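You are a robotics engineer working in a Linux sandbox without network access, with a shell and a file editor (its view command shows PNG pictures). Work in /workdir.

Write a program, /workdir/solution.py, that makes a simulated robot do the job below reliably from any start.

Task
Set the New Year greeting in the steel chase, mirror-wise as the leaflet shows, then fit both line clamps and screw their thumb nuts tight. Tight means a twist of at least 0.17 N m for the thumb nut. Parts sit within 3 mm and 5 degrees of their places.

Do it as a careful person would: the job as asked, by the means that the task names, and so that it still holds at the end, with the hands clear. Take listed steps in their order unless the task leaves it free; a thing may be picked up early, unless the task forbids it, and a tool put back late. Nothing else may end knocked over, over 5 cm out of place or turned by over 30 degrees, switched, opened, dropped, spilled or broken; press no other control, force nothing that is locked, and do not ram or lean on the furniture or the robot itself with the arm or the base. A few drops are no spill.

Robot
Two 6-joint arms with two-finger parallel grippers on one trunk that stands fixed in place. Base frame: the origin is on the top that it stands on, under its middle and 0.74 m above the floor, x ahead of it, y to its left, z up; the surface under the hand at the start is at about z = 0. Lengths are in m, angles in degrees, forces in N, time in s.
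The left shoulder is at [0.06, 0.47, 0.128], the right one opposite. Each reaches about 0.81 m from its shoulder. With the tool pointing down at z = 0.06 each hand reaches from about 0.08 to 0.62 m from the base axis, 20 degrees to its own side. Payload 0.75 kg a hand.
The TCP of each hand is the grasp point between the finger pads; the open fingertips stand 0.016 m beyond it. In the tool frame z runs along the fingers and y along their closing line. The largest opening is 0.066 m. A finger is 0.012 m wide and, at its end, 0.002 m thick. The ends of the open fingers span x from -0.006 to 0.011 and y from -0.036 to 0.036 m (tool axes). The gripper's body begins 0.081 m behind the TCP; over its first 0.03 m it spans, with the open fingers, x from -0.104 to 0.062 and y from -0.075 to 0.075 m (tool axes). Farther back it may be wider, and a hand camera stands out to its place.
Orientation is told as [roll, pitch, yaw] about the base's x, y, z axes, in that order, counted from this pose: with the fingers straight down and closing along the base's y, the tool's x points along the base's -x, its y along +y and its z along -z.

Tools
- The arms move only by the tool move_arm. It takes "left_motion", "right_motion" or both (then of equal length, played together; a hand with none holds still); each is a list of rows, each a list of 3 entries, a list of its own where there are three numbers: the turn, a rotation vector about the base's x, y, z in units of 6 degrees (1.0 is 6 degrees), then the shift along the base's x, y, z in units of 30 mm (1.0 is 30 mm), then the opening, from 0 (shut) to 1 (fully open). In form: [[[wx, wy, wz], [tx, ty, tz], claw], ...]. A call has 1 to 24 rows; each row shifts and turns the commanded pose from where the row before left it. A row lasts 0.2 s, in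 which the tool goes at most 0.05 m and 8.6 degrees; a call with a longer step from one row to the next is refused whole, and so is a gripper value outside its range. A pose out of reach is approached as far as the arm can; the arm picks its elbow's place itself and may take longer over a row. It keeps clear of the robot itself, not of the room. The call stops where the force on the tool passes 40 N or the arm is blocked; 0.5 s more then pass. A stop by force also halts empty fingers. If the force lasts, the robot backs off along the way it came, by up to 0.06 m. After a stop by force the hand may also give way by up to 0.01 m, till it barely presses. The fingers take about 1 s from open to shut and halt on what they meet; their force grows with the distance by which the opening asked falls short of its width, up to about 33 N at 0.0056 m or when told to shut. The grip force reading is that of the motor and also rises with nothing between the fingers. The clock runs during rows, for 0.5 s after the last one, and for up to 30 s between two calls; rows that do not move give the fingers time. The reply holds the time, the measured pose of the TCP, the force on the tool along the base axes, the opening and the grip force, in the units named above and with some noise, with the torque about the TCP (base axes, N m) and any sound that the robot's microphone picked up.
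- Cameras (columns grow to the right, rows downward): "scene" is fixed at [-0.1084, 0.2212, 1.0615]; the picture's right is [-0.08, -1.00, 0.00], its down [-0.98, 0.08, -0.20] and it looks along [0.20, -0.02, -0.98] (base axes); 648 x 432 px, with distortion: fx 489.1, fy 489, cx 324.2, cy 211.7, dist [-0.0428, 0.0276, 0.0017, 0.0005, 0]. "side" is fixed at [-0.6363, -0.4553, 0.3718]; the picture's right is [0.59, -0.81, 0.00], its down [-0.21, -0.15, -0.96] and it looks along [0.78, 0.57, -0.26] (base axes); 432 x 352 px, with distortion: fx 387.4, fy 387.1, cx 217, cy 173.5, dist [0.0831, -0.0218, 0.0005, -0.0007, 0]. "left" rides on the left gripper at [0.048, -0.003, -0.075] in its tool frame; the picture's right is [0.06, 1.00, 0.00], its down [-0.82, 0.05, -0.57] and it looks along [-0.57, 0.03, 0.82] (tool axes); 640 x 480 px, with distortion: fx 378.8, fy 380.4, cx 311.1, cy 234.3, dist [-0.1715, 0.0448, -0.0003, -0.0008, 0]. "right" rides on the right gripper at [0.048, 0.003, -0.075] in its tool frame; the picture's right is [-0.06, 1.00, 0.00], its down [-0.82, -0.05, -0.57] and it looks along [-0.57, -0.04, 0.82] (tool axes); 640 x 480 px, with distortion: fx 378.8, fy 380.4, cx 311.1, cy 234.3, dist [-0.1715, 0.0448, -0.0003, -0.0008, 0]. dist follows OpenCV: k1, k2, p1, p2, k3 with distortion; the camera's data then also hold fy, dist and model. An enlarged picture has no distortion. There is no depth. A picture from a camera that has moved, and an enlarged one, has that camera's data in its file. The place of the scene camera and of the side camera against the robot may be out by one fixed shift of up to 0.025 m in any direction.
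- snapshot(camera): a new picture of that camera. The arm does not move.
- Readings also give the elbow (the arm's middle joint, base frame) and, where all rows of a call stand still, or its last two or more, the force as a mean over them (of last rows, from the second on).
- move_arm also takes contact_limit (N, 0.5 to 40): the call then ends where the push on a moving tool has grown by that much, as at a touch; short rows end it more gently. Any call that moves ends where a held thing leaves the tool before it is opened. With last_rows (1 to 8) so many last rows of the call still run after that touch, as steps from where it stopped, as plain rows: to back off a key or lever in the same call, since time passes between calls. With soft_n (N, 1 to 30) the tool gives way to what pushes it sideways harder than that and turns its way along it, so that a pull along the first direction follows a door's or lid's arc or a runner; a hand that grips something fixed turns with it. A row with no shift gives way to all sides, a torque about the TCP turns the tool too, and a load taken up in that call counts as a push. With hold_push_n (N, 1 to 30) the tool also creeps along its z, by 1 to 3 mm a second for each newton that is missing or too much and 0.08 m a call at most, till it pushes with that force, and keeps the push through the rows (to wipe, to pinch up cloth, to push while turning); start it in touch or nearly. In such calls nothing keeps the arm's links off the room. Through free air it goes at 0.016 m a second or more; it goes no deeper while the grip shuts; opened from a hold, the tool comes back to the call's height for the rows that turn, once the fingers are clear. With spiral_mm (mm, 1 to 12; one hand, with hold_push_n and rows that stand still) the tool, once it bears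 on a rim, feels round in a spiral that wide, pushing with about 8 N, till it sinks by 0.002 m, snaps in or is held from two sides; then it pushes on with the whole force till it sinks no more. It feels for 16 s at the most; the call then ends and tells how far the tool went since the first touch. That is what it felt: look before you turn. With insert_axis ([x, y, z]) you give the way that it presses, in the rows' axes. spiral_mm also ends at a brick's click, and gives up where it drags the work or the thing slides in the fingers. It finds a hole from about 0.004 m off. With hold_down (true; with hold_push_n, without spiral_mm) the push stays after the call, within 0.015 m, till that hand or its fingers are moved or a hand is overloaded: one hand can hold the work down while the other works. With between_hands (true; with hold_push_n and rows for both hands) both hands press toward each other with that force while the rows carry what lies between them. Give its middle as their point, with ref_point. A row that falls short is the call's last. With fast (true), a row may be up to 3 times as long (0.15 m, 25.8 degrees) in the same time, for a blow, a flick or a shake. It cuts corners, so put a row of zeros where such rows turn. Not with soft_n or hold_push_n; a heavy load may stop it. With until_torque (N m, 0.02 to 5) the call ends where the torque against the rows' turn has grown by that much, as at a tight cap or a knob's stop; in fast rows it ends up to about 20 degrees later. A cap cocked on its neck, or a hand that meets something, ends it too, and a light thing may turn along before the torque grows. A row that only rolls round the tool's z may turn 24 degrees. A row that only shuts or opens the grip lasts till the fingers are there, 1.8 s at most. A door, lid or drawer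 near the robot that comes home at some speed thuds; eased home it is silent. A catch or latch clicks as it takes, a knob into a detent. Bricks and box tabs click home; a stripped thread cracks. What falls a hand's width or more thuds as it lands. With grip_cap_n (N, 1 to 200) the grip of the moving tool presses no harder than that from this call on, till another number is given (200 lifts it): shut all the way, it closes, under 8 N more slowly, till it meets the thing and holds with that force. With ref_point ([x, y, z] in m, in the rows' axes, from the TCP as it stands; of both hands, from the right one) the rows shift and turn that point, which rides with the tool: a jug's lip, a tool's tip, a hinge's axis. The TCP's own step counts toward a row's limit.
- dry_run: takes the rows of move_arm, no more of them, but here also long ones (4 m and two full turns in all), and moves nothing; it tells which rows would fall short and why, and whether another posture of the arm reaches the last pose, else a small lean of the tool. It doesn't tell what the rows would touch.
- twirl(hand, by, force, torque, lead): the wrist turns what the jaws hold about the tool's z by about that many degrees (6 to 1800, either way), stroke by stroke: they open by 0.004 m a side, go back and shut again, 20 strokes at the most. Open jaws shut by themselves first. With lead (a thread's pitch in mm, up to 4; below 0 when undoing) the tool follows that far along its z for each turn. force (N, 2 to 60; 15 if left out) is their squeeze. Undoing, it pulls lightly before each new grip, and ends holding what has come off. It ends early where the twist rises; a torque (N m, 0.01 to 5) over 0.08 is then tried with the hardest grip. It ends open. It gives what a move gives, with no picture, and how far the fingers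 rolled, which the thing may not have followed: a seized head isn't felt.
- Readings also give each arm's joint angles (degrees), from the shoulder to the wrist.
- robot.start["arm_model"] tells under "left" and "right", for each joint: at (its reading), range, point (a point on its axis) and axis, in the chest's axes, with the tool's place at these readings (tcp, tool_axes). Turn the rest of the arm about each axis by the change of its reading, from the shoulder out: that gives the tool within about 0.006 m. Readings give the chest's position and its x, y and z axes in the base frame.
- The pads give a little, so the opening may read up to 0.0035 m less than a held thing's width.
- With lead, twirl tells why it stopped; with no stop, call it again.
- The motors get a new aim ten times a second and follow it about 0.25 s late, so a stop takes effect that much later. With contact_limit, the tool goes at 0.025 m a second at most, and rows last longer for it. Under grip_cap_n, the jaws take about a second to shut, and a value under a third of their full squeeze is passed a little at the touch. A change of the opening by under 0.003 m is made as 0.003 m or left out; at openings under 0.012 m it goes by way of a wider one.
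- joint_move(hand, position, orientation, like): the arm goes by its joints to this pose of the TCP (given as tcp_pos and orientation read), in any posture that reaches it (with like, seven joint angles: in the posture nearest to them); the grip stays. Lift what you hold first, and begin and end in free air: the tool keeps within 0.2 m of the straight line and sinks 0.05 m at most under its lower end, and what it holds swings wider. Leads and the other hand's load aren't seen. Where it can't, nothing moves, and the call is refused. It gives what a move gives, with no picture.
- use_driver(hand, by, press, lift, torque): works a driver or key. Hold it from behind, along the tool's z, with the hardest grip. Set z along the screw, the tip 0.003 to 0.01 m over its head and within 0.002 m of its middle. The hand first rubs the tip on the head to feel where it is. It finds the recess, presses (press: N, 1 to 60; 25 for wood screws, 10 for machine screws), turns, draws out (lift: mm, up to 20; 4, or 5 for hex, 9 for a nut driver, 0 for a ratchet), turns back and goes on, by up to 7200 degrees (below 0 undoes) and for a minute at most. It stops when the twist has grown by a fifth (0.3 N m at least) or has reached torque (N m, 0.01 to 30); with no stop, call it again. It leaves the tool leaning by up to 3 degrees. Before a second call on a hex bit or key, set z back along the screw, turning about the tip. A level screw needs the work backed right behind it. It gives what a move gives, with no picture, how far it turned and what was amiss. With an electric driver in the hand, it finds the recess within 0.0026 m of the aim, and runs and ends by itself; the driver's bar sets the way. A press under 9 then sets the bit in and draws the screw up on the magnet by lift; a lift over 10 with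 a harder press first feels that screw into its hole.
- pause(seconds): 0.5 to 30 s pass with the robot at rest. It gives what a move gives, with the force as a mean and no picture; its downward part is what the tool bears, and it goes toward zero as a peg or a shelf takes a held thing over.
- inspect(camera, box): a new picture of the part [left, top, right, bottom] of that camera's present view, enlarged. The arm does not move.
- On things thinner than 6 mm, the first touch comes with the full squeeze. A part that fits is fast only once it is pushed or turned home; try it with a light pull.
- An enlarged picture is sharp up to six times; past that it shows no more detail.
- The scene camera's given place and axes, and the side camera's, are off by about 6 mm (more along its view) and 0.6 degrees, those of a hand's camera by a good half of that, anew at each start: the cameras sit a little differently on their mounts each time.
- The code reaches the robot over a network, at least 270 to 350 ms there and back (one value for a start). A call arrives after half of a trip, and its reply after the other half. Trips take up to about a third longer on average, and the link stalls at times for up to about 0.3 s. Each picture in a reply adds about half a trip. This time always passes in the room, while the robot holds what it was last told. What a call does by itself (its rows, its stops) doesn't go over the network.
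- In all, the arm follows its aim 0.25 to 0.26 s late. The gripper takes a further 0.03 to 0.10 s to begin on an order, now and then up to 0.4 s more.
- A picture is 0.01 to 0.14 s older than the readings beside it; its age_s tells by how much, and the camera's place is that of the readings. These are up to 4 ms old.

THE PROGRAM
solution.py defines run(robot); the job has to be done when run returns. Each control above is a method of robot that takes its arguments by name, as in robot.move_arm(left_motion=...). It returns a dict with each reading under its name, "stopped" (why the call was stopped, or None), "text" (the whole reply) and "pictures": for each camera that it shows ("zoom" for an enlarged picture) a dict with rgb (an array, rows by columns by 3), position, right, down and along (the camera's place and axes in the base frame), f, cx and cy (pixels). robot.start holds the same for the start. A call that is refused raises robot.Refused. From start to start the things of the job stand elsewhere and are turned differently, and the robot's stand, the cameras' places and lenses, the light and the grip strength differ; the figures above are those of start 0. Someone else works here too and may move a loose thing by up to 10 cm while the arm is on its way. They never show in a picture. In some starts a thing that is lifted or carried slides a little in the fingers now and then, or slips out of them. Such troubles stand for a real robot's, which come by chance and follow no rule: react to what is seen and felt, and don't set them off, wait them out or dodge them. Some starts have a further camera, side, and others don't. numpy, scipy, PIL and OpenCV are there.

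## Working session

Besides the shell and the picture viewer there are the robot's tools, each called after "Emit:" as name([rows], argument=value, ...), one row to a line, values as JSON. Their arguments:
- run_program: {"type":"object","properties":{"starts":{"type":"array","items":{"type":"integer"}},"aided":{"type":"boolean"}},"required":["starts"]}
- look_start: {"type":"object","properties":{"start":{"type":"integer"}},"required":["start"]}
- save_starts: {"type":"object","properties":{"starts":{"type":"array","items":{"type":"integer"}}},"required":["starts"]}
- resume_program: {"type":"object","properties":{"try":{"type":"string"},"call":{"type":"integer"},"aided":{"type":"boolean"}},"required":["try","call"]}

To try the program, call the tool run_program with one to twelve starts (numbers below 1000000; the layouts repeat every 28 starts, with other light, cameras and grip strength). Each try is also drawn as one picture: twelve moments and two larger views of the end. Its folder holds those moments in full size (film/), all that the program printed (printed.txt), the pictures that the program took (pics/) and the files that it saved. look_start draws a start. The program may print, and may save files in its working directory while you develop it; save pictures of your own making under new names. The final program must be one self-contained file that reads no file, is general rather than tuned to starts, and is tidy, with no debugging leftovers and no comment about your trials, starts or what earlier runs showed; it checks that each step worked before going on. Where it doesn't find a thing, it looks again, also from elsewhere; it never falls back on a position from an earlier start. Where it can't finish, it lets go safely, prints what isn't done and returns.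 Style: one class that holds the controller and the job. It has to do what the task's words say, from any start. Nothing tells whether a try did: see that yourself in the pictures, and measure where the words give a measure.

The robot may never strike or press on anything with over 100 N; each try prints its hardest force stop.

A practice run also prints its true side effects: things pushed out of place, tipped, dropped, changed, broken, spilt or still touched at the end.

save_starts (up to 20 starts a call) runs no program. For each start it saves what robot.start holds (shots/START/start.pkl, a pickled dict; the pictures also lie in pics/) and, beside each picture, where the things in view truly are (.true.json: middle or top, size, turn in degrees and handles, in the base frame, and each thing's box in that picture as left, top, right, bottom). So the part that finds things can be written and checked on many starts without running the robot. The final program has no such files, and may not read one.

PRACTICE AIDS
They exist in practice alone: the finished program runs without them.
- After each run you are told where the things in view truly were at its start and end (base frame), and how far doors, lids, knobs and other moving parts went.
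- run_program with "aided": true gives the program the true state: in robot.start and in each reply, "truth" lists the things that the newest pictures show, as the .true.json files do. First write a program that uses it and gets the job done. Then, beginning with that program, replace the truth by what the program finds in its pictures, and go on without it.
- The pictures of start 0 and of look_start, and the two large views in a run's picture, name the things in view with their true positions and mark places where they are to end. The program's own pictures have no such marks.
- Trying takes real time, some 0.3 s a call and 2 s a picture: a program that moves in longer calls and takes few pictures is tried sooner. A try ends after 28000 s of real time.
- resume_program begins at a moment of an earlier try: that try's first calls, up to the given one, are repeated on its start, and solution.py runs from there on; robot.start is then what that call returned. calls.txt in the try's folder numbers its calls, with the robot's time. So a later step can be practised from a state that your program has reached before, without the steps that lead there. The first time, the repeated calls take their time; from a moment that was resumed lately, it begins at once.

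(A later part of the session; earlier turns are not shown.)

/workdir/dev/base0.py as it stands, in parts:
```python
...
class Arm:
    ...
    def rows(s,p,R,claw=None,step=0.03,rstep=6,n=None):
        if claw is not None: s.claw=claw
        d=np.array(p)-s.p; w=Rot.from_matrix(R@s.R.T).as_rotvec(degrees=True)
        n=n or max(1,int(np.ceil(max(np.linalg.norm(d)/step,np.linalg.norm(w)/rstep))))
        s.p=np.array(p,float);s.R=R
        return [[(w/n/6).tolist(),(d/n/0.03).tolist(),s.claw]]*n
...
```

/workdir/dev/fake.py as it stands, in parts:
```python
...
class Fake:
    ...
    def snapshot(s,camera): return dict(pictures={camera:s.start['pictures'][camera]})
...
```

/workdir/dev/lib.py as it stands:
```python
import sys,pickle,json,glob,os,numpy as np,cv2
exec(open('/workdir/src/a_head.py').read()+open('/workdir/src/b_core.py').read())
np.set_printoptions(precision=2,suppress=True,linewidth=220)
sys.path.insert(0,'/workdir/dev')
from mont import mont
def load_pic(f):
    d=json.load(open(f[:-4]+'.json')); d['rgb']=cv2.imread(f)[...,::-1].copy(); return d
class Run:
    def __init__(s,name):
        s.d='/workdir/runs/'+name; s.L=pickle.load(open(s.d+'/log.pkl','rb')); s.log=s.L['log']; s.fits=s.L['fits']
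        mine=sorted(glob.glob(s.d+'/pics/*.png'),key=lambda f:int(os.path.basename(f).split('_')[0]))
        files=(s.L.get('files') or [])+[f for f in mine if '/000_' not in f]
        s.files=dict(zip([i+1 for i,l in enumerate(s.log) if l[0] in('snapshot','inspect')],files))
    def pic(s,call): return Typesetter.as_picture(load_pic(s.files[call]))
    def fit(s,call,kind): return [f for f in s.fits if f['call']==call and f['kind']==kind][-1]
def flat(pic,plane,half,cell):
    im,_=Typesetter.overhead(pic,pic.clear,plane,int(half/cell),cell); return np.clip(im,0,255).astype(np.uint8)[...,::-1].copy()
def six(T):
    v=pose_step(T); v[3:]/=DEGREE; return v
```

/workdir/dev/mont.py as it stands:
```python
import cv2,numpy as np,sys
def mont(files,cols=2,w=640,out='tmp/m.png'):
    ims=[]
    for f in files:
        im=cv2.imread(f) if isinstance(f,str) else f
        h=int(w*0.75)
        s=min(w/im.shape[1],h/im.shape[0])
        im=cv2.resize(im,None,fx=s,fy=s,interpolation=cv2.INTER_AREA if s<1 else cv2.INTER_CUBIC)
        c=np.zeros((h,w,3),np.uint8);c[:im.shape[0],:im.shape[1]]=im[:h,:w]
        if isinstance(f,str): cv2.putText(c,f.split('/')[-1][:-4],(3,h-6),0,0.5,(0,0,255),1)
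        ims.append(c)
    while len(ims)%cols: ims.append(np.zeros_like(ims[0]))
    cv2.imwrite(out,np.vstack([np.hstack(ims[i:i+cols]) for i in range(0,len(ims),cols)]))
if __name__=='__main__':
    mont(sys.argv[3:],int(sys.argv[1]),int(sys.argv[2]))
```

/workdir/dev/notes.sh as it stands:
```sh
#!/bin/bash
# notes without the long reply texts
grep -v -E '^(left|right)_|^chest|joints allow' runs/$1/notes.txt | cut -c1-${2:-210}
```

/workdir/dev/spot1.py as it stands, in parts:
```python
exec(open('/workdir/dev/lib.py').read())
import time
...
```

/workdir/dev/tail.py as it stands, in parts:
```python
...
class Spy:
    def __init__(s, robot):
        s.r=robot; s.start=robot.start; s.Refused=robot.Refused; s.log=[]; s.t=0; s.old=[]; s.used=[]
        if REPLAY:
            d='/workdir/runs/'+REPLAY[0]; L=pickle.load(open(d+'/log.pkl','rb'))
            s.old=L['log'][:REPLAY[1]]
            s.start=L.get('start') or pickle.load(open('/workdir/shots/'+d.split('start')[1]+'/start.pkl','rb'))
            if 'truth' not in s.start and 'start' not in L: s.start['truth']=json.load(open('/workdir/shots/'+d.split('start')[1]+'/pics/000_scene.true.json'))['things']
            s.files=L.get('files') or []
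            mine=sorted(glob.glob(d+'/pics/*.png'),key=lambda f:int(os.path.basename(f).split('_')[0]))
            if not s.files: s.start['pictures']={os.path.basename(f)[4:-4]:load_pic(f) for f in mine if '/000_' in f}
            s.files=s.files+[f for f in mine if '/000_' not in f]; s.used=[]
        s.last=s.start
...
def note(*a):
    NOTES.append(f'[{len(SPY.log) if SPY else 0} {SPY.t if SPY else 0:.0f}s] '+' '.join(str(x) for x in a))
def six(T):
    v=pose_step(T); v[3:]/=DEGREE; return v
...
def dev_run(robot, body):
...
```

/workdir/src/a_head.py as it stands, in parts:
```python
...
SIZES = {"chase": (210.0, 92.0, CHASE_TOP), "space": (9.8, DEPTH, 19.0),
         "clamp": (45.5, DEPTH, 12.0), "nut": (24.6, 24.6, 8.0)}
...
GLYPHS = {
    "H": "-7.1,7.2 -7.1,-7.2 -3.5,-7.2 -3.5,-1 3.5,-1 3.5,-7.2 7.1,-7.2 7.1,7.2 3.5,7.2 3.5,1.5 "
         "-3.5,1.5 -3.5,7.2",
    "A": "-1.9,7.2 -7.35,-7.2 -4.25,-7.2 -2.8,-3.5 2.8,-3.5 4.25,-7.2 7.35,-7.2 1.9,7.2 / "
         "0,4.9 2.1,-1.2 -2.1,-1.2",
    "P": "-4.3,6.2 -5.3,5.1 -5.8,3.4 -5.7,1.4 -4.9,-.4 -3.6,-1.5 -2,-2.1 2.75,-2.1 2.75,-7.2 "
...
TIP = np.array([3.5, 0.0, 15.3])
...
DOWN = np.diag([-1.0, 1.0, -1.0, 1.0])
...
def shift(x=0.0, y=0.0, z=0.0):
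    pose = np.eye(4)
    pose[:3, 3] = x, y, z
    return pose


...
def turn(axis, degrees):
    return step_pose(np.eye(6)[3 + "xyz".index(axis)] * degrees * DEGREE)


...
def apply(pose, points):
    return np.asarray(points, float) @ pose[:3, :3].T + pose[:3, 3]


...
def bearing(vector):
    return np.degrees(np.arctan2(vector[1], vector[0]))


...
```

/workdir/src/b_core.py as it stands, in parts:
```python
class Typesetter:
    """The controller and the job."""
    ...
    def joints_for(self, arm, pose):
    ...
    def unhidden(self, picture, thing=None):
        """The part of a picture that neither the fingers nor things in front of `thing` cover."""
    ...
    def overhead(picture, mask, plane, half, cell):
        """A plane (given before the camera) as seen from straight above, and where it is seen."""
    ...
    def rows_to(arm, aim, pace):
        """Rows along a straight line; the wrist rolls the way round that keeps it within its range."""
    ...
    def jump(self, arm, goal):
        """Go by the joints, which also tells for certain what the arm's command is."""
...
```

```bash
cd /workdir && python - <<'E'
s=open('dev/tail.py').read()
s=s.replace("s.files=s.files+[f for f in mine if '/000_' not in f]; s.used=[]","n=sum(l[0]=='snapshot' for l in L['log'])-len(s.files); s.files=s.files+mine[len(mine)-n:]; s.used=[]")
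open('dev/tail.py','w').write(s)
s=open('dev/lib.py').read()
s=s.replace("files=(s.L.get('files') or [])+[f for f in mine if '/000_' not in f]","files=(s.L.get('files') or []);n=sum(l[0]=='snapshot' for l in s.log)-len(files);files=files+mine[len(mine)-n:]")
open('dev/lib.py','w').write(s)
E
cat src/a_head.py src/b_core.py dev/tail.py dev/exp7.py > solution.py
```

```text
(no output)
```

Emit:
resume_program(try="014_start20", call=197, aided=true)

```text
start 20: the program ran to its end; ended at 596 s after 82 calls; force stops 0; side effects: none; picture: runs/016_start20/film.png
truly, at the start (base frame, m): steel type chase middle [0.27, 0.054, 0.015], turned -88.0 degrees; blank spacer middle [0.172, -0.105, 0.017], turned -91.0 degrees; letter h type middle [0.324, 0.351, 0.019], turned -94.0 degrees; letter a type middle [0.22, 0.306, 0.019], turned -94.0 degrees; letter p type middle [0.122, -0.104, 0.019], turned -91.0 degrees; letter p type middle [0.174, 0.361, 0.019], turned -94.0 degrees; letter y type middle [0.267, 0.251, 0.019], turned -94.0 degrees; blank spacer middle [0.167, 0.258, 0.017], turned -94.0 degrees; line clamp middle [0.318, 0.276, 0.013], turned -94.0 degrees; star type middle [0.121, -0.156, 0.019], turned -91.0 degrees; figure two type middle [0.171, -0.157, 0.019], turned -91.0 degrees; figure nought type middle [0.07, -0.206, 0.019], turned -91.0 degrees; figure two type middle [0.17, 0.309, 0.019], turned -94.0 degrees; figure seven type middle [0.073, -0.103, 0.019], turned -91.0 degrees; star type middle [0.224, 0.358, 0.019], turned -94.0 degrees; line clamp middle [0.222, -0.134, 0.013], turned -91.0 degrees
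truly, at the end (base frame, m): steel type chase middle [0.269, 0.046, 0.015], turned -87.0 degrees; blank spacer middle [0.172, -0.105, 0.017], turned -91.0 degrees; letter h type middle [0.324, 0.351, 0.019], turned -94.0 degrees; letter a type middle [0.22, 0.306, 0.019], turned -94.0 degrees; letter p type middle [0.122, -0.104, 0.019], turned -91.0 degrees; letter p type middle [0.174, 0.361, 0.019], turned -94.0 degrees; letter y type middle [0.267, 0.251, 0.019], turned -94.0 degrees; blank spacer middle [0.167, 0.258, 0.017], turned -94.0 degrees; line clamp middle [0.286, 0.121, 0.014], turned 93.0 degrees; star type middle [0.121, -0.156, 0.019], turned -91.0 degrees; figure two type middle [0.171, -0.157, 0.019], turned -91.0 degrees; figure nought type middle [0.07, -0.206, 0.019], turned -91.0 degrees; figure two type middle [0.17, 0.309, 0.019], turned -94.0 degrees; figure seven type middle [0.073, -0.103, 0.019], turned -91.0 degrees; star type middle [0.224, 0.358, 0.019], turned -94.0 degrees; line clamp middle [0.252, -0.028, 0.014], turned -87.0 degrees
cpu 3
```

```bash
cd /workdir && bash dev/notes.sh $(ls runs | tail -1) | awk -F'[][ ]' '$2>=194' | grep -v "track" | cut -c1-200
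```

```text
the left tool went since the first touch: [0.0, 0.0028, -0.0126]
stopped in row 3 (left hand): it sank and bears again, or is held from two sides; the commanded pose is now the measured one
fingers rolled: 439.0
fingers rolled: 480.0
fingers rolled: 730.0
[194 468s] NUT [ 86.   -21.23  20.36   0.42   0.32   0.01] chase [270.2   55.22  -0.03  -0.01   0.   -87.54]
[196 471s] err [ 0.3  -0.14 -0.06 -0.01  0.21 -0.01] -163.4
[197 472s] err [ 0.16 -0.36  0.16  0.1   0.2  -0.01]
[198 478s] step 30 j -133.6 T [-0.49, 0.06, 0.03] op 24.0 30.5 z 37.96
[199 480s] step 30 j -103.4 T [-0.24, 0.15, 0.03] op 24.0 31.2 z 37.9
[200 483s] step 30 j -73.7 T [-0.13, -0.14, 0.07] op 24.0 31.2 z 37.82
[201 485s] step 10 j -63.6 T [-0.16, 0.08, 0.0] op 24.0 31.2 z 37.83
[202 487s] step 10 j -53.8 T [-0.25, 0.02, 0.07] op 24.0 31.2 z 37.83
[203 489s] step 10 j -44.0 T [0.04, -0.2, 0.06] op 24.0 30.4 z 37.84
[204 490s] step 10 j -33.4 T [-0.22, 0.01, -0.01] op 23.8 31.2 z 37.74
[205 492s] step 10 j -23.8 T [-0.23, 0.1, 0.0] op 23.8 30.5 z 37.74
[206 494s] step 10 j -13.7 T [-0.27, 0.02, 0.01] op 23.8 31.0 z 37.75
[207 496s] step 10 j -3.8 T [0.13, -0.31, 0.08] op 23.8 31.2 z 37.75
[208 498s] step 10 j 5.9 T [0.09, -0.28, 0.07] op 23.8 30.7 z 37.75
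[209 500s] step 10 j 16.5 T [-0.3, 0.07, 0.01] op 23.8 30.6 z 37.65
[210 501s] step 10 j 26.0 T [0.18, -0.32, 0.09] op 23.8 31.5 z 37.68
[211 503s] step 4 j 30.4 T [-0.14, 0.03, 0.05] op 23.8 31.1 z 37.65
[212 504s] step 4 j 34.5 T [-0.35, 0.11, -0.03] op 23.8 31.0 z 37.66
[213 506s] step 4 j 38.2 T [0.13, -0.29, 0.11] op 23.8 31.4 z 37.68
[214 507s] step 4 j 42.3 T [-0.18, 0.05, 0.05] op 23.8 31.1 z 37.68
[215 508s] step 4 j 46.4 T [-0.12, -0.01, 0.06] op 23.8 30.8 z 37.66
[216 510s] step 4 j 50.5 T [-0.37, 0.09, 0.0] op 23.8 30.6 z 37.37
[217 511s] step 4 j 54.0 T [0.08, -0.24, 0.05] op 23.8 31.2 z 37.39
[218 513s] step 4 j 58.3 T [-0.39, 0.12, 0.04] op 23.8 31.3 z 37.39
[219 514s] step 4 j 62.3 T [-0.44, 0.09, 0.05] op 23.8 30.8 z 37.39
[220 516s] step 4 j 66.3 T [-0.41, 0.14, 0.03] op 23.8 31.1 z 37.4
[221 517s] step 4 j 70.2 T [-0.37, 0.11, 0.02] op 23.8 31.5 z 37.4
[222 518s] step 4 j 74.4 T [-0.24, 0.06, 0.01] op 23.8 30.8 z 37.4
[223 520s] step 4 j 78.3 T [-0.04, 0.05, 0.07] op 23.8 31.0 z 37.4
[224 521s] step 4 j 82.3 T [0.02, -0.01, 0.04] op 23.8 31.6 z 37.4
[225 523s] step 4 j 86.0 T [-0.08, 0.09, 0.08] op 23.8 30.9 z 37.3
[226 524s] step 4 j 90.1 T [0.15, -0.05, 0.19] op 23.8 31.2 z 37.3
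[227 526s] step 4 j 93.5 T [0.22, -0.04, 0.17] op 23.8 31.5 z 37.3
[228 527s] step 4 j 98.4 T [-0.35, 0.09, -0.02] op 23.2 30.9 z 37.52
[229 528s] step 4 j 101.9 T [0.32, -0.08, 0.13] op 23.2 30.6 z 37.48
[230 530s] step 4 j 105.3 T [0.2, 0.0, 0.26] op 23.2 30.8 z 37.48
[231 531s] step 4 j 109.1 T [0.2, -0.04, 0.28] op 23.2 30.9 z 37.47
[232 533s] step 4 j 112.7 T [-0.22, 0.0, 0.37] op 23.2 30.6 z 37.5
[233 534s] step 4 j 116.7 T [-0.19, 0.19, 0.38] op 23.5 31.0 z 37.49
[234 536s] step 4 j 121.1 T [-0.09, 0.21, 0.41] op 23.5 30.9 z 37.48
[235 537s] step 4 j 125.0 T [-0.19, 0.01, 0.39] op 23.8 30.9 z 37.39
[236 538s] step 4 j 130.2 T [0.0, -0.1, 0.13] op 23.5 30.6 z 37.48
[237 540s] step 4 j 133.9 T [-0.23, 0.25, 0.19] op 23.2 30.8 z 37.59
[238 541s] step 4 j 137.6 T [-0.19, 0.25, 0.26] op 23.0 31.1 z 37.6
[239 543s] step 4 j 141.5 T [0.25, 0.13, 0.32] op 23.0 31.4 z 37.59
[240 544s] step 4 j 146.1 T [-0.13, -0.01, 0.13] op 22.4 30.8 z 37.71
[242 546s] step -1 j 146.2 T [0.39, -0.05, -0.06] op 22.4 31.0 z 37.68
[243 548s] step -1 j 146.0 T [-0.09, 0.11, -0.21] op 22.4 30.6 z 37.68
[244 549s] step -1 j 145.2 T [0.04, -0.14, -0.32] op 22.4 30.9 z 37.68
[245 550s] step -1 j 143.6 T [-0.12, 0.13, -0.21] op 22.4 31.2 z 37.69
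[246 552s] step -1 j 141.9 T [-0.06, -0.03, -0.02] op 21.9 30.9 z 37.71
[247 553s] step -1 j 140.8 T [-0.13, -0.03, -0.03] op 21.6 30.5 z 37.7
[248 555s] step -1 j 140.2 T [-0.18, 0.02, -0.04] op 21.6 30.9 z 37.7
[249 556s] step -1 j 139.2 T [-0.12, -0.03, -0.04] op 21.3 30.6 z 37.71
[250 557s] step -4 j 135.3 T [0.51, -0.22, -0.04] op 20.5 30.8 z 37.83
[251 559s] step -4 j 131.6 T [0.13, -0.09, -0.18] op 20.299999999999997 31.1 z 37.85
[252 560s] STOP move_arm stopped in row 3 (right hand): the held thing left the tool; the commanded pose is now the measured one
[252 560s] step -4 j 126.5 T [0.23, -0.07, 0.05] op 0.0 21.6 z 38.98
[253 562s] step -4 j 122.9 T [0.26, -0.15, -0.01] op 0.0 21.7 z 38.98
[254 563s] step -4 j 118.6 T [0.26, -0.2, 0.04] op 0.0 21.7 z 38.99
[255 565s] step -4 j 114.2 T [-0.33, 0.06, -0.02] op 0.0 21.8 z 38.91
[256 566s] step -4 j 110.4 T [0.27, -0.16, 0.03] op 0.0 22.1 z 38.82
[257 568s] step -4 j 106.2 T [0.3, -0.15, 0.02] op 0.0 21.2 z 38.74
[258 569s] step -4 j 102.2 T [-0.33, 0.05, 0.0] op 0.0 21.5 z 38.74
[259 570s] step -4 j 98.1 T [0.26, -0.15, -0.01] op 0.0 22.1 z 38.65
[260 572s] step -4 j 94.0 T [0.25, -0.14, 0.01] op 0.0 21.1 z 39.29
[261 573s] step -4 j 89.9 T [0.28, -0.11, -0.04] op 0.0 22.0 z 39.3
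[263 575s] step 4 j 93.6 T [-0.29, 0.07, 0.03] op 0.0 21.9 z 39.3
[264 576s] step 4 j 97.9 T [0.13, -0.02, -0.01] op 0.0 21.9 z 39.25
[265 578s] step 4 j 102.0 T [0.25, -0.03, 0.0] op 0.0 22.1 z 39.24
[266 579s] step 4 j 106.0 T [0.28, -0.03, -0.01] op 0.0 22.1 z 39.23
[267 581s] step 4 j 109.7 T [0.23, -0.03, 0.01] op 0.0 21.8 z 39.23
[268 582s] step 4 j 113.9 T [0.36, -0.07, 0.03] op 0.0 21.9 z 39.22
[269 584s] step 4 j 118.1 T [0.32, -0.02, 0.01] op 0.0 21.8 z 39.22
[270 585s] step 4 j 122.0 T [0.31, -0.04, 0.01] op 0.0 21.8 z 39.22
[271 586s] step 4 j 126.5 T [-0.29, 0.19, -0.02] op 0.0 21.6 z 39.17
[272 588s] step 4 j 130.3 T [-0.1, 0.15, 0.02] op 0.0 21.6 z 38.58
[273 589s] step 4 j 134.2 T [0.05, 0.05, 0.02] op 0.0 21.9 z 38.58
[274 591s] step 4 j 138.2 T [0.42, -0.08, 0.0] op 0.0 21.7 z 38.78
[275 592s] step 4 j 142.6 T [0.27, -0.03, 0.04] op 0.0 21.3 z 38.85
[276 593s] step 4 j 146.7 T [0.33, -0.05, -0.01] op 0.0 21.9 z 38.94
[279 596s] left offsets [ 0.84  0.31  0.08 -2.94 -0.11 -3.32] seat [ 47.81  -1.01 -74.69]
[279 596s] right offsets [-1.13 -0.02 -0.15  2.08  0.79  3.53] seat [ 44.38   1.04 -69.15]
```

```bash
cd /workdir && python - <<'E'
exec(open('/workdir/dev/lib.py').read())
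fs=[]
for run,idx in (('010_start0',(0,6)),('010_start6',(1,5)),('010_start20',(2,4))):
    R=Run(run);V=pickle.load(open(R.d+'/views.pkl','rb'))
    fs+=[R.files[V[i]['call']] for i in idx]
import subprocess;subprocess.run(['python','dev/mont.py','3','520']+fs)
E
```

```text
(no output)
```

View /workdir/tmp/m.png

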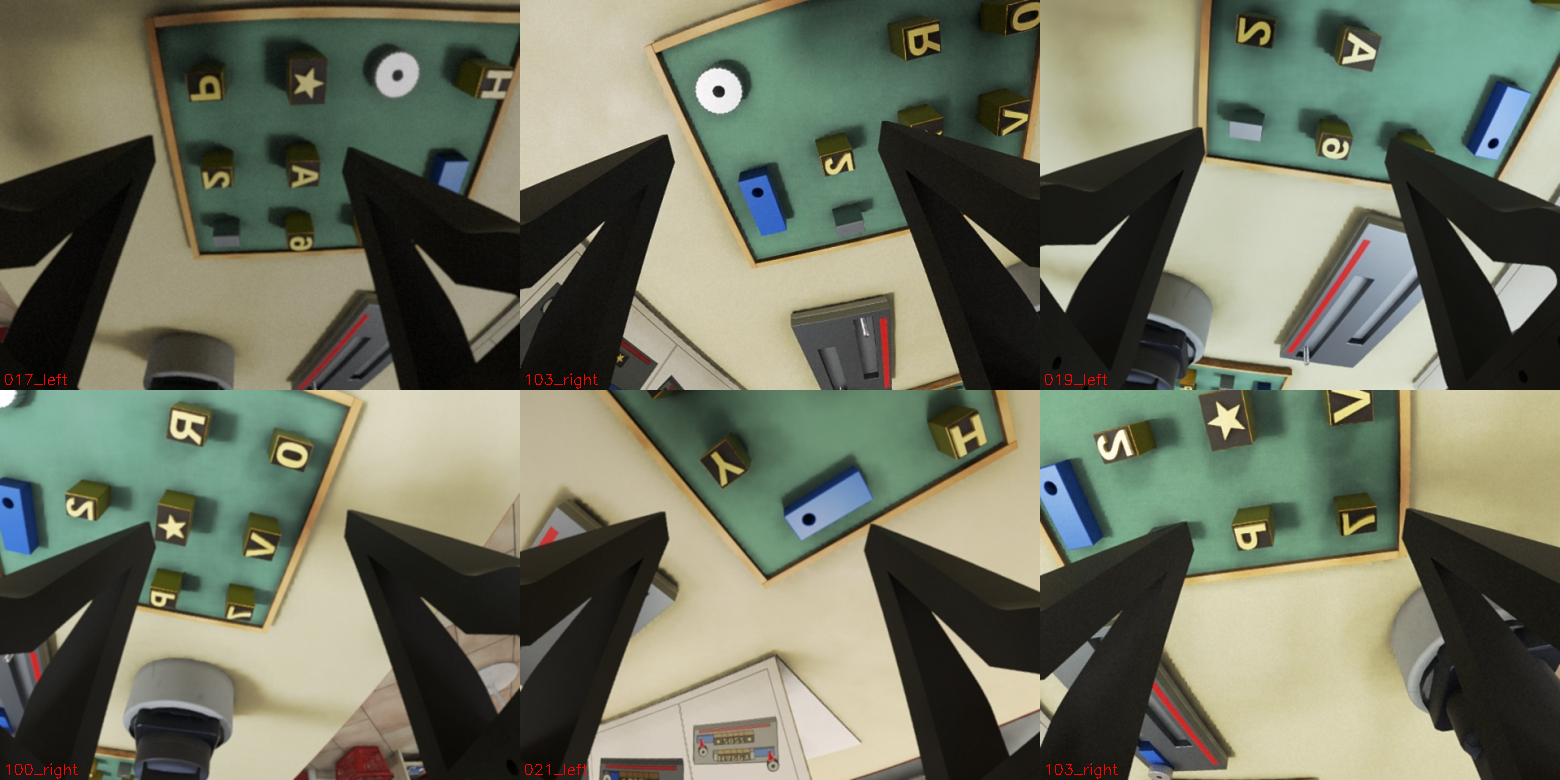

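```bash
cd /workdir && cat > dev/spot2.py <<'E'
exec(open('/workdir/dev/lib.py').read())
out=pickle.load(open('tmp/spots.pkl','rb'))
job=Typesetter(Record(start=pickle.load(open('shots/0/start.pkl','rb'))))
def face(kind,half=24,cell=.5):
    im=np.zeros((2*half+1,)*2,np.uint8)
    loops=[np.array([c.split(',') for c in l.split()],float) for l in GLYPHS[kind].split('/')]
    big=np.zeros(((2*half+1)*4,)*2,np.uint8)
    cv2.fillPoly(big,[np.round((l/cell+half)*4+1.5).astype(np.int32) for l in loops],255)
    return cv2.GaussianBlur(cv2.resize(big,im.shape,interpolation=cv2.INTER_AREA).astype(np.float32)/255,(0,0),1.0)
cache={}
for o in out:
    key=(o['run'],o['call'])
    if key not in cache:
        R=Run(o['run']);v=[v for v in pickle.load(open(R.d+'/views.pkl','rb')) if v['call']==o['call']][0]
        p=R.pic(v['call']);arm=job.arms[v['arm']=='right'];arm.seat.value=v['seat'];arm.opening=v['opening'];p.arm=arm
        cache={key:(p,job.unhidden(p))}
    p,mask=cache[key];k=o['kind'];w,d,h=SIZES[k]
    im,cl=job.overhead(p,mask,o['seen']@shift(z=h),24,.5)
    x,y=np.meshgrid(*[np.arange(-24,25)*.5]*2)
    if k in GLYPHS:
        ins=(abs(x)<w/2-.3)&(abs(y)<d/2-.5)&(cl>.99)
        o['like']=np.corrcoef(im[ins].sum(1),face(k)[ins])[0,1] if ins.sum()>50 else 0
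    else:
        ins=(abs(x)<w/2-1)&(abs(y)<d/2-1)
        o['rgb']=np.median(im[ins],0);o['std']=im[ins].std(0).mean();o['like']=0
for kind in GLYPHS:
    T=[o for o in out if o['kind']==kind and o['near']==kind and o['shown']>.8];F=[o for o in out if o['kind']==kind and o['near']!=kind and o['shown']>.8]
    print(kind,'TRUE',' '.join(f"{o['score']:.2f}/{o['like']:.2f}" for o in sorted(T,key=lambda o:-o['like'])[:16]))
    print('    FALSE',' '.join(f"{o['score']:.2f}/{o['like']:.2f}({o['near']})" for o in sorted(F,key=lambda o:-o['like'])[:6]))
for o in sorted([o for o in out if o['kind']=='space'],key=lambda o:-o['score'])[:40]:
    print(o['run'][4:],o['call'],o['near'],f"{o['score']:.2f} {o['share']:.2f} {o['shown']:.2f} d{o['dist']:.0f}",o['rgb'].round(),f"{o['std']:.1f}")
E
python dev/spot2.py
```

```text
H TRUE 0.89/0.96
    FALSE 0.49/0.51(None) 0.48/0.49(None) 0.49/0.48(None) 0.47/0.47(2) 0.51/0.45(2) 0.56/0.43(2)
A TRUE 
    FALSE 0.52/0.59(2)
P TRUE 
    FALSE 
Y TRUE 
    FALSE 0.59/0.48(2) 0.57/0.47(2) 0.49/0.43(None)
star TRUE 
    FALSE 0.35/0.20(2)
2 TRUE 
    FALSE 0.54/0.55(P)
0 TRUE 
    FALSE 0.51/0.58(2) 0.49/0.57(2) 0.53/0.40(None)
7 TRUE 
    FALSE 0.66/0.71(A) 0.65/0.70(A) 0.75/0.68(2) 0.73/0.66(2) 0.56/0.53(star)
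6 TRUE 
    FALSE 0.57/0.53(P) 0.52/0.42(2)
R TRUE 
    FALSE 0.74/0.83(P) 0.60/0.38(A) 0.44/0.36(None)
V TRUE 
    FALSE 0.60/0.63(2) 0.54/0.53(P)
start6 81 space 0.90 1.00 1.00 d86 [198. 204. 210.] 2.1
start20 16 space 0.88 1.00 1.00 d26 [179. 178. 177.] 4.7
start6 16 space 0.87 1.00 1.00 d28 [157. 169. 180.] 3.5
start0 82 space 0.84 1.00 1.00 d77 [203. 205. 209.] 2.0
start0 16 space 0.81 1.00 1.00 d26 [101. 105. 108.] 2.4
start20 91 space 0.80 0.98 1.00 d30 [138. 143. 144.] 2.4
start20 85 None 0.79 0.38 1.00 d65 [56. 63. 30.] 12.0
start20 87 None 0.79 0.50 1.00 d36 [58. 78. 64.] 6.9
start6 83 None 0.78 0.41 1.00 d32 [51. 69. 59.] 7.0
start6 18 Y 0.75 0.74 1.00 d31 [122. 118.  86.] 62.3
start20 18 Y 0.75 0.77 1.00 d30 [82. 72. 37.] 50.6
start6 81 None 0.74 0.52 1.00 d67 [54. 72. 63.] 11.7
start6 83 None 0.74 0.82 1.00 d40 [81. 86. 28.] 8.7
start20 89 2 0.73 0.89 1.00 d43 [80. 83. 23.] 5.4
start20 87 V 0.73 0.78 1.00 d42 [80. 81. 23.] 6.0
start0 84 None 0.73 0.43 1.00 d35 [34. 45. 39.] 4.9
start6 83 7 0.72 0.80 1.00 d87 [103. 142. 122.] 12.1
start6 14 space 0.72 0.71 1.00 d90 [45. 66. 58.] 2.3
start0 84 star 0.71 0.74 1.00 d38 [58. 60. 17.] 5.7
start0 88 space 0.70 1.00 1.00 d28 [118. 122. 126.] 4.8
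start6 20 H 0.70 0.76 1.00 d28 [134. 132. 113.] 73.1
start0 20 H 0.70 0.63 1.00 d29 [94. 88. 71.] 49.5
start6 85 None 0.69 0.99 1.00 d81 [117. 122. 129.] 3.4
start20 87 V 0.69 0.76 1.00 d52 [102.  85.  48.] 66.4
start20 87 star 0.69 0.63 1.00 d39 [89. 93. 27.] 9.8
start6 83 None 0.69 0.80 1.00 d24 [68. 71. 23.] 6.6
start0 82 None 0.68 0.47 1.00 d57 [43. 57. 49.] 15.8
start0 18 Y 0.68 0.72 1.00 d30 [104.  95.  61.] 44.8
start20 85 None 0.68 0.56 0.96 d34 [53. 72. 58.] 4.7
start0 86 2 0.67 0.81 1.00 d39 [57. 61. 17.] 4.3
start6 16 space 0.67 0.58 1.00 d24 [34. 52. 45.] 6.7
start0 16 space 0.66 0.39 1.00 d22 [19. 27. 22.] 4.8
start6 85 None 0.66 0.70 1.00 d28 [66. 70. 21.] 4.9
start20 18 H 0.66 0.70 1.00 d96 [140. 127.  80.] 60.0
start0 82 P 0.66 0.77 1.00 d26 [66. 70. 27.] 10.2
start20 20 H 0.66 0.74 1.00 d30 [140. 124.  88.] 60.9
start6 81 7 0.65 0.69 1.00 d17 [79. 65. 34.] 50.1
start0 14 space 0.65 0.72 1.00 d86 [25. 35. 29.] 2.9
start0 18 Y 0.65 0.48 1.00 d25 [29. 32. 11.] 6.1
start0 14 star 0.65 0.50 1.00 d22 [20. 28. 23.] 4.1
```

```bash
cd /workdir && cat > dev/exp8.py <<'E'
import re
def hand(spot, flip, tilt=0):
    return spot @ turn('z', flip) @ turn('y', -tilt) @ DOWN @ shift(*-TIP)
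def body(job):
    T=SPY.start['truth']
    park=lambda a: shift(330,440*a.side,160)@DOWN
    for a in job.arms[::-1]: job.jump(a,park(a))
    SPY.snapshot(camera='scene')
    T=SPY.last['truth'] if any('chase' in t['name'] for t in SPY.last['truth']) else T
    r=SPY.pause(seconds=.5);T=r['truth']
    pickle.dump(T,open('truth.pkl','wb'))
    P=lambda t,z: shift(t['centre'][0]*1e3,t['centre'][1]*1e3,z)@turn('z',t['yaw'])
    C=P([t for t in T if 'chase' in t['name']][0],0)
    def dry(a,*poses):
        keep=a.aim;rows=[]
        for p in poses:
            R=job.rows_to(a,p,1000);rows.append([np.sum([r[0] for r in R],0).tolist(),np.sum([r[1] for r in R],0).tolist(),.5])
        a.aim=keep
        return SPY.r.dry_run(**{a.name+'_motion':rows})['text']
    note('chase',six(C))
    for a in job.arms:
        for nm,x,y in (('a1',46,21),('z1',-50,21),('c1',-80,21),('a2',-40,-21),('z2',45,-21),('c2',80,-21)):
            for f in (0,180):
                g=hand(C@shift(x,y,18),f);reach=np.linalg.norm(apply(g,(0,0,-200))-a.shoulder)
                if reach>600: continue
                t=dry(a,shift(z=60)@g,g)
                if 'every row' not in t: note(a.name,nm,f,g[:2,3].round(),round(reach),np.degrees(job.joints_for(a,g))[5].round(),t[22:])
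        for nm,x,y in (('n1',-86,21),('n2',86,-21)):
            p=apply(C,(x,y,38));az=bearing(p-a.shoulder)
            g=lambda j:shift(*p)@turn('z',az+a.side*j)@DOWN
            if np.linalg.norm(apply(g(0),(0,0,-200))-a.shoulder)>600: continue
            t=dry(a,shift(z=60)@g(-160),*[g(j) for j in range(-160,161,20)])
            note(a.name,nm,p[:2].round(),t)
    for t in T:
        if 'chase' in t['name']: continue
        p=P(t,16);a=min(job.arms,key=lambda a:np.linalg.norm(a.shoulder-p[:3,3]))
        for f in (0,180):
            g=hand(p,f);s=dry(a,shift(z=60)@g,g)
            if 'every row' not in s: note(a.name,t['name'],f,g[:2,3].round(),np.degrees(job.joints_for(a,g))[5].round(),s[22:])
def run(robot): dev_run(robot,body)
E
cat src/a_head.py src/b_core.py dev/tail.py dev/exp8.py > solution.py
python - <<'E'
import json,numpy as np
for n in range(28):
    T=json.load(open(f'/workdir/shots/{n}/pics/000_scene.true.json'))['things']
    c=[t for t in T if 'chase' in t['name']]
    o=[t for t in T if 'chase' not in t['name']]
    print(n,(c[0]['centre'][:2],c[0]['yaw']) if c else None,'minr',round(min(np.hypot(*t['centre'][:2]) for t in o),3),'yaws',sorted({t['yaw'] for t in o}))
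E
```

```text
0 ([0.193, 0.018], -102.0) minr 0.18 yaws [-100.0, -84.0]
1 ([0.221, -0.006], -119.0) minr 0.186 yaws [-86.0, -66.0]
2 ([0.212, -0.006], -107.0) minr 0.193 yaws [-97.0, -60.0]
3 ([0.147, 0.036], -85.0) minr 0.197 yaws [-90.0, -67.0]
4 ([0.237, 0.043], -56.0) minr 0.258 yaws [-78.0, -65.0]
5 ([0.283, 0.031], -95.0) minr 0.195 yaws [-104.0, -59.0]
6 ([0.189, 0.041], -99.0) minr 0.143 yaws [-92.0, -89.0]
7 ([0.185, 0.007], -86.0) minr 0.158 yaws [-88.0, -73.0]
8 ([0.243, 0.047], -106.0) minr 0.262 yaws [-83.0, -81.0]
9 ([0.159, 0.067], -124.0) minr 0.209 yaws [-95.0, -90.0]
10 ([0.129, 0.009], -80.0) minr 0.194 yaws [-103.0, -90.0]
11 ([0.189, 0.022], -102.0) minr 0.194 yaws [-90.0, -80.0]
12 ([0.179, 0.03], -70.0) minr 0.219 yaws [-75.0, -63.0]
13 ([0.284, 0.039], -112.0) minr 0.269 yaws [-98.0, -92.0]
14 ([0.17, 0.002], -97.0) minr 0.216 yaws [-98.0, -79.0]
15 ([0.251, 0.031], -81.0) minr 0.256 yaws [-73.0, -65.0]
16 ([0.255, 0.012], -93.0) minr 0.246 yaws [-109.0, -84.0]
17 ([0.209, 0.027], -80.0) minr 0.237 yaws [-107.0, -78.0]
18 ([0.219, -0.007], -56.0) minr 0.212 yaws [-90.0, -89.0]
19 ([0.204, 0.023], -65.0) minr 0.232 yaws [-106.0, -94.0]
20 ([0.27, 0.054], -88.0) minr 0.126 yaws [-94.0, -91.0]
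21 ([0.266, 0.018], -103.0) minr 0.216 yaws [-97.0, -95.0]
22 ([0.222, 0.021], -74.0) minr 0.233 yaws [-78.0, -74.0]
23 ([0.167, 0.0], -95.0) minr 0.187 yaws [-108.0, -90.0]
24 ([0.208, -0.033], -82.0) minr 0.211 yaws [-87.0, -68.0]
25 ([0.16, -0.021], -114.0) minr 0.216 yaws [-102.0, -91.0]
26 ([0.367, 0.065], 95.0) minr 0.411 yaws [75.0, 112.0]
27 ([0.215, -0.01], -122.0) minr 0.233 yaws [-108.0, -82.0]
```

Emit:
run_program(starts=[10,25,20,26], aided=true)

```text
start 10: the program ran to its end; ended at 24 s after 62 calls; force stops 0; side effects: none; picture: runs/017_start10/film.png
truly, at the start (base frame, m): steel type chase middle [0.129, 0.009, 0.015], turned -80.0 degrees; blank spacer middle [0.2, -0.188, 0.017], turned -103.0 degrees; letter h type middle [0.185, 0.326, 0.019], turned -90.0 degrees; letter a type middle [0.085, 0.274, 0.019], turned -90.0 degrees; letter p type middle [0.151, -0.177, 0.019], turned -103.0 degrees; letter p type middle [0.035, 0.326, 0.019], turned -90.0 degrees; letter y type middle [0.135, 0.222, 0.019], turned -90.0 degrees; blank spacer middle [0.035, 0.222, 0.017], turned -90.0 degrees; line clamp middle [0.185, 0.251, 0.013], turned -90.0 degrees; star type middle [0.139, -0.227, 0.019], turned -103.0 degrees; figure two type middle [0.188, -0.239, 0.019], turned -103.0 degrees; figure nought type middle [0.078, -0.267, 0.019], turned -103.0 degrees; figure two type middle [0.035, 0.274, 0.019], turned -90.0 degrees; figure seven type middle [0.102, -0.165, 0.019], turned -103.0 degrees; star type middle [0.085, 0.326, 0.019], turned -90.0 degrees; line clamp middle [0.242, -0.227, 0.013], turned -103.0 degrees
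truly, at the end (base frame, m): steel type chase middle [0.129, 0.009, 0.015], turned -80.0 degrees; blank spacer middle [0.2, -0.188, 0.017], turned -103.0 degrees; letter h type middle [0.185, 0.326, 0.019], turned -90.0 degrees; letter a type middle [0.085, 0.274, 0.019], turned -90.0 degrees; letter p type middle [0.151, -0.177, 0.019], turned -103.0 degrees; letter p type middle [0.035, 0.326, 0.019], turned -90.0 degrees; letter y type middle [0.135, 0.222, 0.019], turned -90.0 degrees; blank spacer middle [0.035, 0.222, 0.017], turned -90.0 degrees; line clamp middle [0.185, 0.251, 0.013], turned -90.0 degrees; star type middle [0.139, -0.227, 0.019], turned -103.0 degrees; figure two type middle [0.188, -0.239, 0.019], turned -103.0 degrees; figure nought type middle [0.078, -0.267, 0.019], turned -103.0 degrees; figure two type middle [0.035, 0.274, 0.019], turned -90.0 degrees; figure seven type middle [0.102, -0.165, 0.019], turned -103.0 degrees; star type middle [0.085, 0.326, 0.019], turned -90.0 degrees; line clamp middle [0.242, -0.227, 0.013], turned -103.0 degrees
cpu 0

start 25: the program ran to its end; ended at 25 s after 62 calls; force stops 0; side effects: none; picture: runs/017_start25/film.png
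truly, at the start (base frame, m): steel type chase middle [0.16, -0.021, 0.015], turned -114.0 degrees; blank spacer middle [0.196, -0.196, 0.017], turned -91.0 degrees; letter h type middle [0.213, 0.285, 0.019], turned -102.0 degrees; letter a type middle [0.104, 0.255, 0.019], turned -102.0 degrees; letter p type middle [0.146, -0.195, 0.019], turned -91.0 degrees; letter p type middle [0.066, 0.316, 0.019], turned -102.0 degrees; letter y type middle [0.142, 0.193, 0.019], turned -102.0 degrees; blank spacer middle [0.045, 0.214, 0.017], turned -102.0 degrees; line clamp middle [0.197, 0.211, 0.013], turned -102.0 degrees; star type middle [0.145, -0.247, 0.019], turned -91.0 degrees; figure two type middle [0.195, -0.248, 0.019], turned -91.0 degrees; figure nought type middle [0.094, -0.298, 0.019], turned -91.0 degrees; figure two type middle [0.056, 0.265, 0.019], turned -102.0 degrees; figure seven type middle [0.096, -0.194, 0.019], turned -91.0 degrees; star type middle [0.115, 0.306, 0.019], turned -102.0 degrees; line clamp middle [0.246, -0.224, 0.013], turned -91.0 degrees
truly, at the end (base frame, m): steel type chase middle [0.16, -0.021, 0.015], turned -114.0 degrees; blank spacer middle [0.196, -0.196, 0.017], turned -91.0 degrees; letter h type middle [0.213, 0.285, 0.019], turned -102.0 degrees; letter a type middle [0.104, 0.255, 0.019], turned -102.0 degrees; letter p type middle [0.146, -0.195, 0.019], turned -91.0 degrees; letter p type middle [0.066, 0.316, 0.019], turned -102.0 degrees; letter y type middle [0.142, 0.193, 0.019], turned -102.0 degrees; blank spacer middle [0.045, 0.214, 0.017], turned -102.0 degrees; line clamp middle [0.197, 0.211, 0.013], turned -102.0 degrees; star type middle [0.145, -0.247, 0.019], turned -91.0 degrees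; figure two type middle [0.195, -0.248, 0.019], turned -91.0 degrees; figure nought type middle [0.094, -0.298, 0.019], turned -91.0 degrees; figure two type middle [0.056, 0.265, 0.019], turned -102.0 degrees; figure seven type middle [0.096, -0.194, 0.019], turned -91.0 degrees; star type middle [0.115, 0.306, 0.019], turned -102.0 degrees; line clamp middle [0.246, -0.224, 0.013], turned -91.0 degrees
cpu 0

start 20: the program ran to its end; ended at 21 s after 56 calls; force stops 0; side effects: none; picture: runs/017_start20/film.png
truly, at the start (base frame, m): steel type chase middle [0.27, 0.054, 0.015], turned -88.0 degrees; blank spacer middle [0.172, -0.105, 0.017], turned -91.0 degrees; letter h type middle [0.324, 0.351, 0.019], turned -94.0 degrees; letter a type middle [0.22, 0.306, 0.019], turned -94.0 degrees; letter p type middle [0.122, -0.104, 0.019], turned -91.0 degrees; letter p type middle [0.174, 0.361, 0.019], turned -94.0 degrees; letter y type middle [0.267, 0.251, 0.019], turned -94.0 degrees; blank spacer middle [0.167, 0.258, 0.017], turned -94.0 degrees; line clamp middle [0.318, 0.276, 0.013], turned -94.0 degrees; star type middle [0.121, -0.156, 0.019], turned -91.0 degrees; figure two type middle [0.171, -0.157, 0.019], turned -91.0 degrees; figure nought type middle [0.07, -0.206, 0.019], turned -91.0 degrees; figure two type middle [0.17, 0.309, 0.019], turned -94.0 degrees; figure seven type middle [0.073, -0.103, 0.019], turned -91.0 degrees; star type middle [0.224, 0.358, 0.019], turned -94.0 degrees; line clamp middle [0.222, -0.134, 0.013], turned -91.0 degrees
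truly, at the end (base frame, m): steel type chase middle [0.27, 0.054, 0.015], turned -88.0 degrees; blank spacer middle [0.172, -0.105, 0.017], turned -91.0 degrees; letter h type middle [0.324, 0.351, 0.019], turned -94.0 degrees; letter a type middle [0.22, 0.306, 0.019], turned -94.0 degrees; letter p type middle [0.122, -0.104, 0.019], turned -91.0 degrees; letter p type middle [0.174, 0.361, 0.019], turned -94.0 degrees; letter y type middle [0.267, 0.251, 0.019], turned -94.0 degrees; blank spacer middle [0.167, 0.258, 0.017], turned -94.0 degrees; line clamp middle [0.318, 0.276, 0.013], turned -94.0 degrees; star type middle [0.121, -0.156, 0.019], turned -91.0 degrees; figure two type middle [0.171, -0.157, 0.019], turned -91.0 degrees; figure nought type middle [0.07, -0.206, 0.019], turned -91.0 degrees; figure two type middle [0.17, 0.309, 0.019], turned -94.0 degrees; figure seven type middle [0.073, -0.103, 0.019], turned -91.0 degrees; star type middle [0.224, 0.358, 0.019], turned -94.0 degrees; line clamp middle [0.222, -0.134, 0.013], turned -91.0 degrees
cpu 0

start 26: the program ran to its end; ended at 21 s after 53 calls; force stops 0; side effects: none; picture: runs/017_start26/film.png
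truly, at the start (base frame, m): steel type chase middle [0.367, 0.065, 0.015], turned 95.0 degrees; blank spacer middle [0.312, 0.313, 0.017], turned 75.0 degrees; letter h type middle [0.389, -0.266, 0.019], turned 112.0 degrees; letter a type middle [0.463, -0.181, 0.019], turned 112.0 degrees; letter p type middle [0.36, 0.3, 0.019], turned 75.0 degrees; letter p type middle [0.528, -0.21, 0.019], turned 112.0 degrees; letter y type middle [0.397, -0.151, 0.019], turned 112.0 degrees; blank spacer middle [0.49, -0.114, 0.017], turned 112.0 degrees; line clamp middle [0.361, -0.196, 0.013], turned 112.0 degrees; star type middle [0.374, 0.35, 0.019], turned 75.0 degrees; figure two type middle [0.325, 0.363, 0.019], turned 75.0 degrees; figure nought type middle [0.435, 0.388, 0.019], turned 75.0 degrees; figure two type middle [0.509, -0.162, 0.019], turned 112.0 degrees; figure seven type middle [0.409, 0.287, 0.019], turned 75.0 degrees; star type middle [0.482, -0.229, 0.019], turned 112.0 degrees; line clamp middle [0.271, 0.352, 0.013], turned 75.0 degrees
truly, at the end (base frame, m): steel type chase middle [0.367, 0.065, 0.015], turned 95.0 degrees; blank spacer middle [0.312, 0.313, 0.017], turned 75.0 degrees; letter h type middle [0.389, -0.266, 0.019], turned 112.0 degrees; letter a type middle [0.463, -0.181, 0.019], turned 112.0 degrees; letter p type middle [0.36, 0.3, 0.019], turned 75.0 degrees; letter p type middle [0.528, -0.21, 0.019], turned 112.0 degrees; letter y type middle [0.397, -0.151, 0.019], turned 112.0 degrees; blank spacer middle [0.49, -0.114, 0.017], turned 112.0 degrees; line clamp middle [0.361, -0.196, 0.013], turned 112.0 degrees; star type middle [0.374, 0.35, 0.019], turned 75.0 degrees; figure two type middle [0.325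, 0.363, 0.019], turned 75.0 degrees; figure nought type middle [0.435, 0.388, 0.019], turned 75.0 degrees; figure two type middle [0.509, -0.162, 0.019], turned 112.0 degrees; figure seven type middle [0.409, 0.287, 0.019], turned 75.0 degrees; star type middle [0.482, -0.229, 0.019], turned 112.0 degrees; line clamp middle [0.271, 0.352, 0.013], turned 75.0 degrees
cpu 0
```

```bash
cd /workdir && for r in $(ls runs | tail -4); do echo == $r; grep -v offsets runs/$r/notes.txt | sed -e "s/the arm would meet the robot's body/BODY/; s/no clear posture reaches the last pose from here/NOPOST/; s/hand would fall short//; s/^\[[^]]*\] //" | cut -c1-230; done
```

```text
== 017_start10
chase [129.   9.   0.   0.   0. -80.]
left a1 180 [157. -29.] 519 179.0 hort: row 1, 2 (row 1: joint 6 at its end (1 is at the shoulder); short by 0.012 m and 3.0 degrees; NOPOST; it does with the tool turned by [3.0, -15.0, 0.0] degrees about the base axes)
left z1 180 [140.  65.] 426 179.0 hort: row 1, 2 (row 1: joint 6 at its end (1 is at the shoulder); short by 0.01 m and 2.0 degrees; NOPOST; it does with the tool turned by [3.0, -15.0, 0.0] degrees about the base axes)
left c1 180 [135.  95.] 397 179.0 hort: row 1, 2 (row 1: joint 6 at its end (1 is at the shoulder); short by 0.008 m and 2.0 degrees; NOPOST; it does with the tool turned by [3.0, -15.0, 0.0] degrees about the base axes)
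left n1 [135.  97.] every row is in reach
left n2 [123. -79.] every row is in reach
right n1 [135.  97.] every row is in reach
right n2 [123. -79.] every row is in reach
== 017_start20
chase [270.  54.   0.   0.   0. -88.]
left n1 [288. 141.] every row is in reach
left n2 [252. -33.] every row is in reach
right a2 0 [248.  90.] 599 159.0 short: row 1 (row 1: the arm is stretched; short by 0.009 m and 1.0 degrees; another posture of the arm reaches the last pose)
right n2 [252. -33.] every row is in reach
left letter p type 0 [174. 358.] -49.0 hort: row 2 (row 2: BODY; short by 0.031 m and 0.0 degrees; NOPOST; it does with the tool turned by [11.0, 10.0, 0.0] degrees about the base axes)
left letter p type 180 [174. 364.] 129.0 hort: row 2 (row 2: BODY; short by 0.043 m and 0.0 degrees; NOPOST; it does with the tool turned by [2.0, 30.0, 0.0] degrees about the base axes)
right figure nought type 0 [  70. -209.] 179.0 short: row 1, 2 (row 1: joint 6 at its end (1 is at the shoulder); short by 0.007 m and 2.0 degrees; NOPOST; it does with the tool turned by [0.0, 15.0, 0.0] degrees about the base ax
right figure seven type 0 [  73. -106.] 179.0 short: row 1, 2 (row 1: joint 6 at its end (1 is at the shoulder); short by 0.009 m and 2.0 degrees; NOPOST; it does with the tool turned by [0.0, 15.0, 0.0] degrees about the base axe
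== 017_start25
chase [ 160.  -21.    0.   -0.   -0. -114.]
left n1 [214.  49.] every row is in reach
left n2 [106. -91.] every row is in reach
right n1 [214.  49.] every row is in reach
right n2 [106. -91.] every row is in reach
== 017_start26
chase [367.  65.   0.   0.   0.  95.]
left n1 [354. -23.] every row is in reach
left n2 [380. 153.] every row is in reach
right n1 [354. -23.] every row is in reach
```

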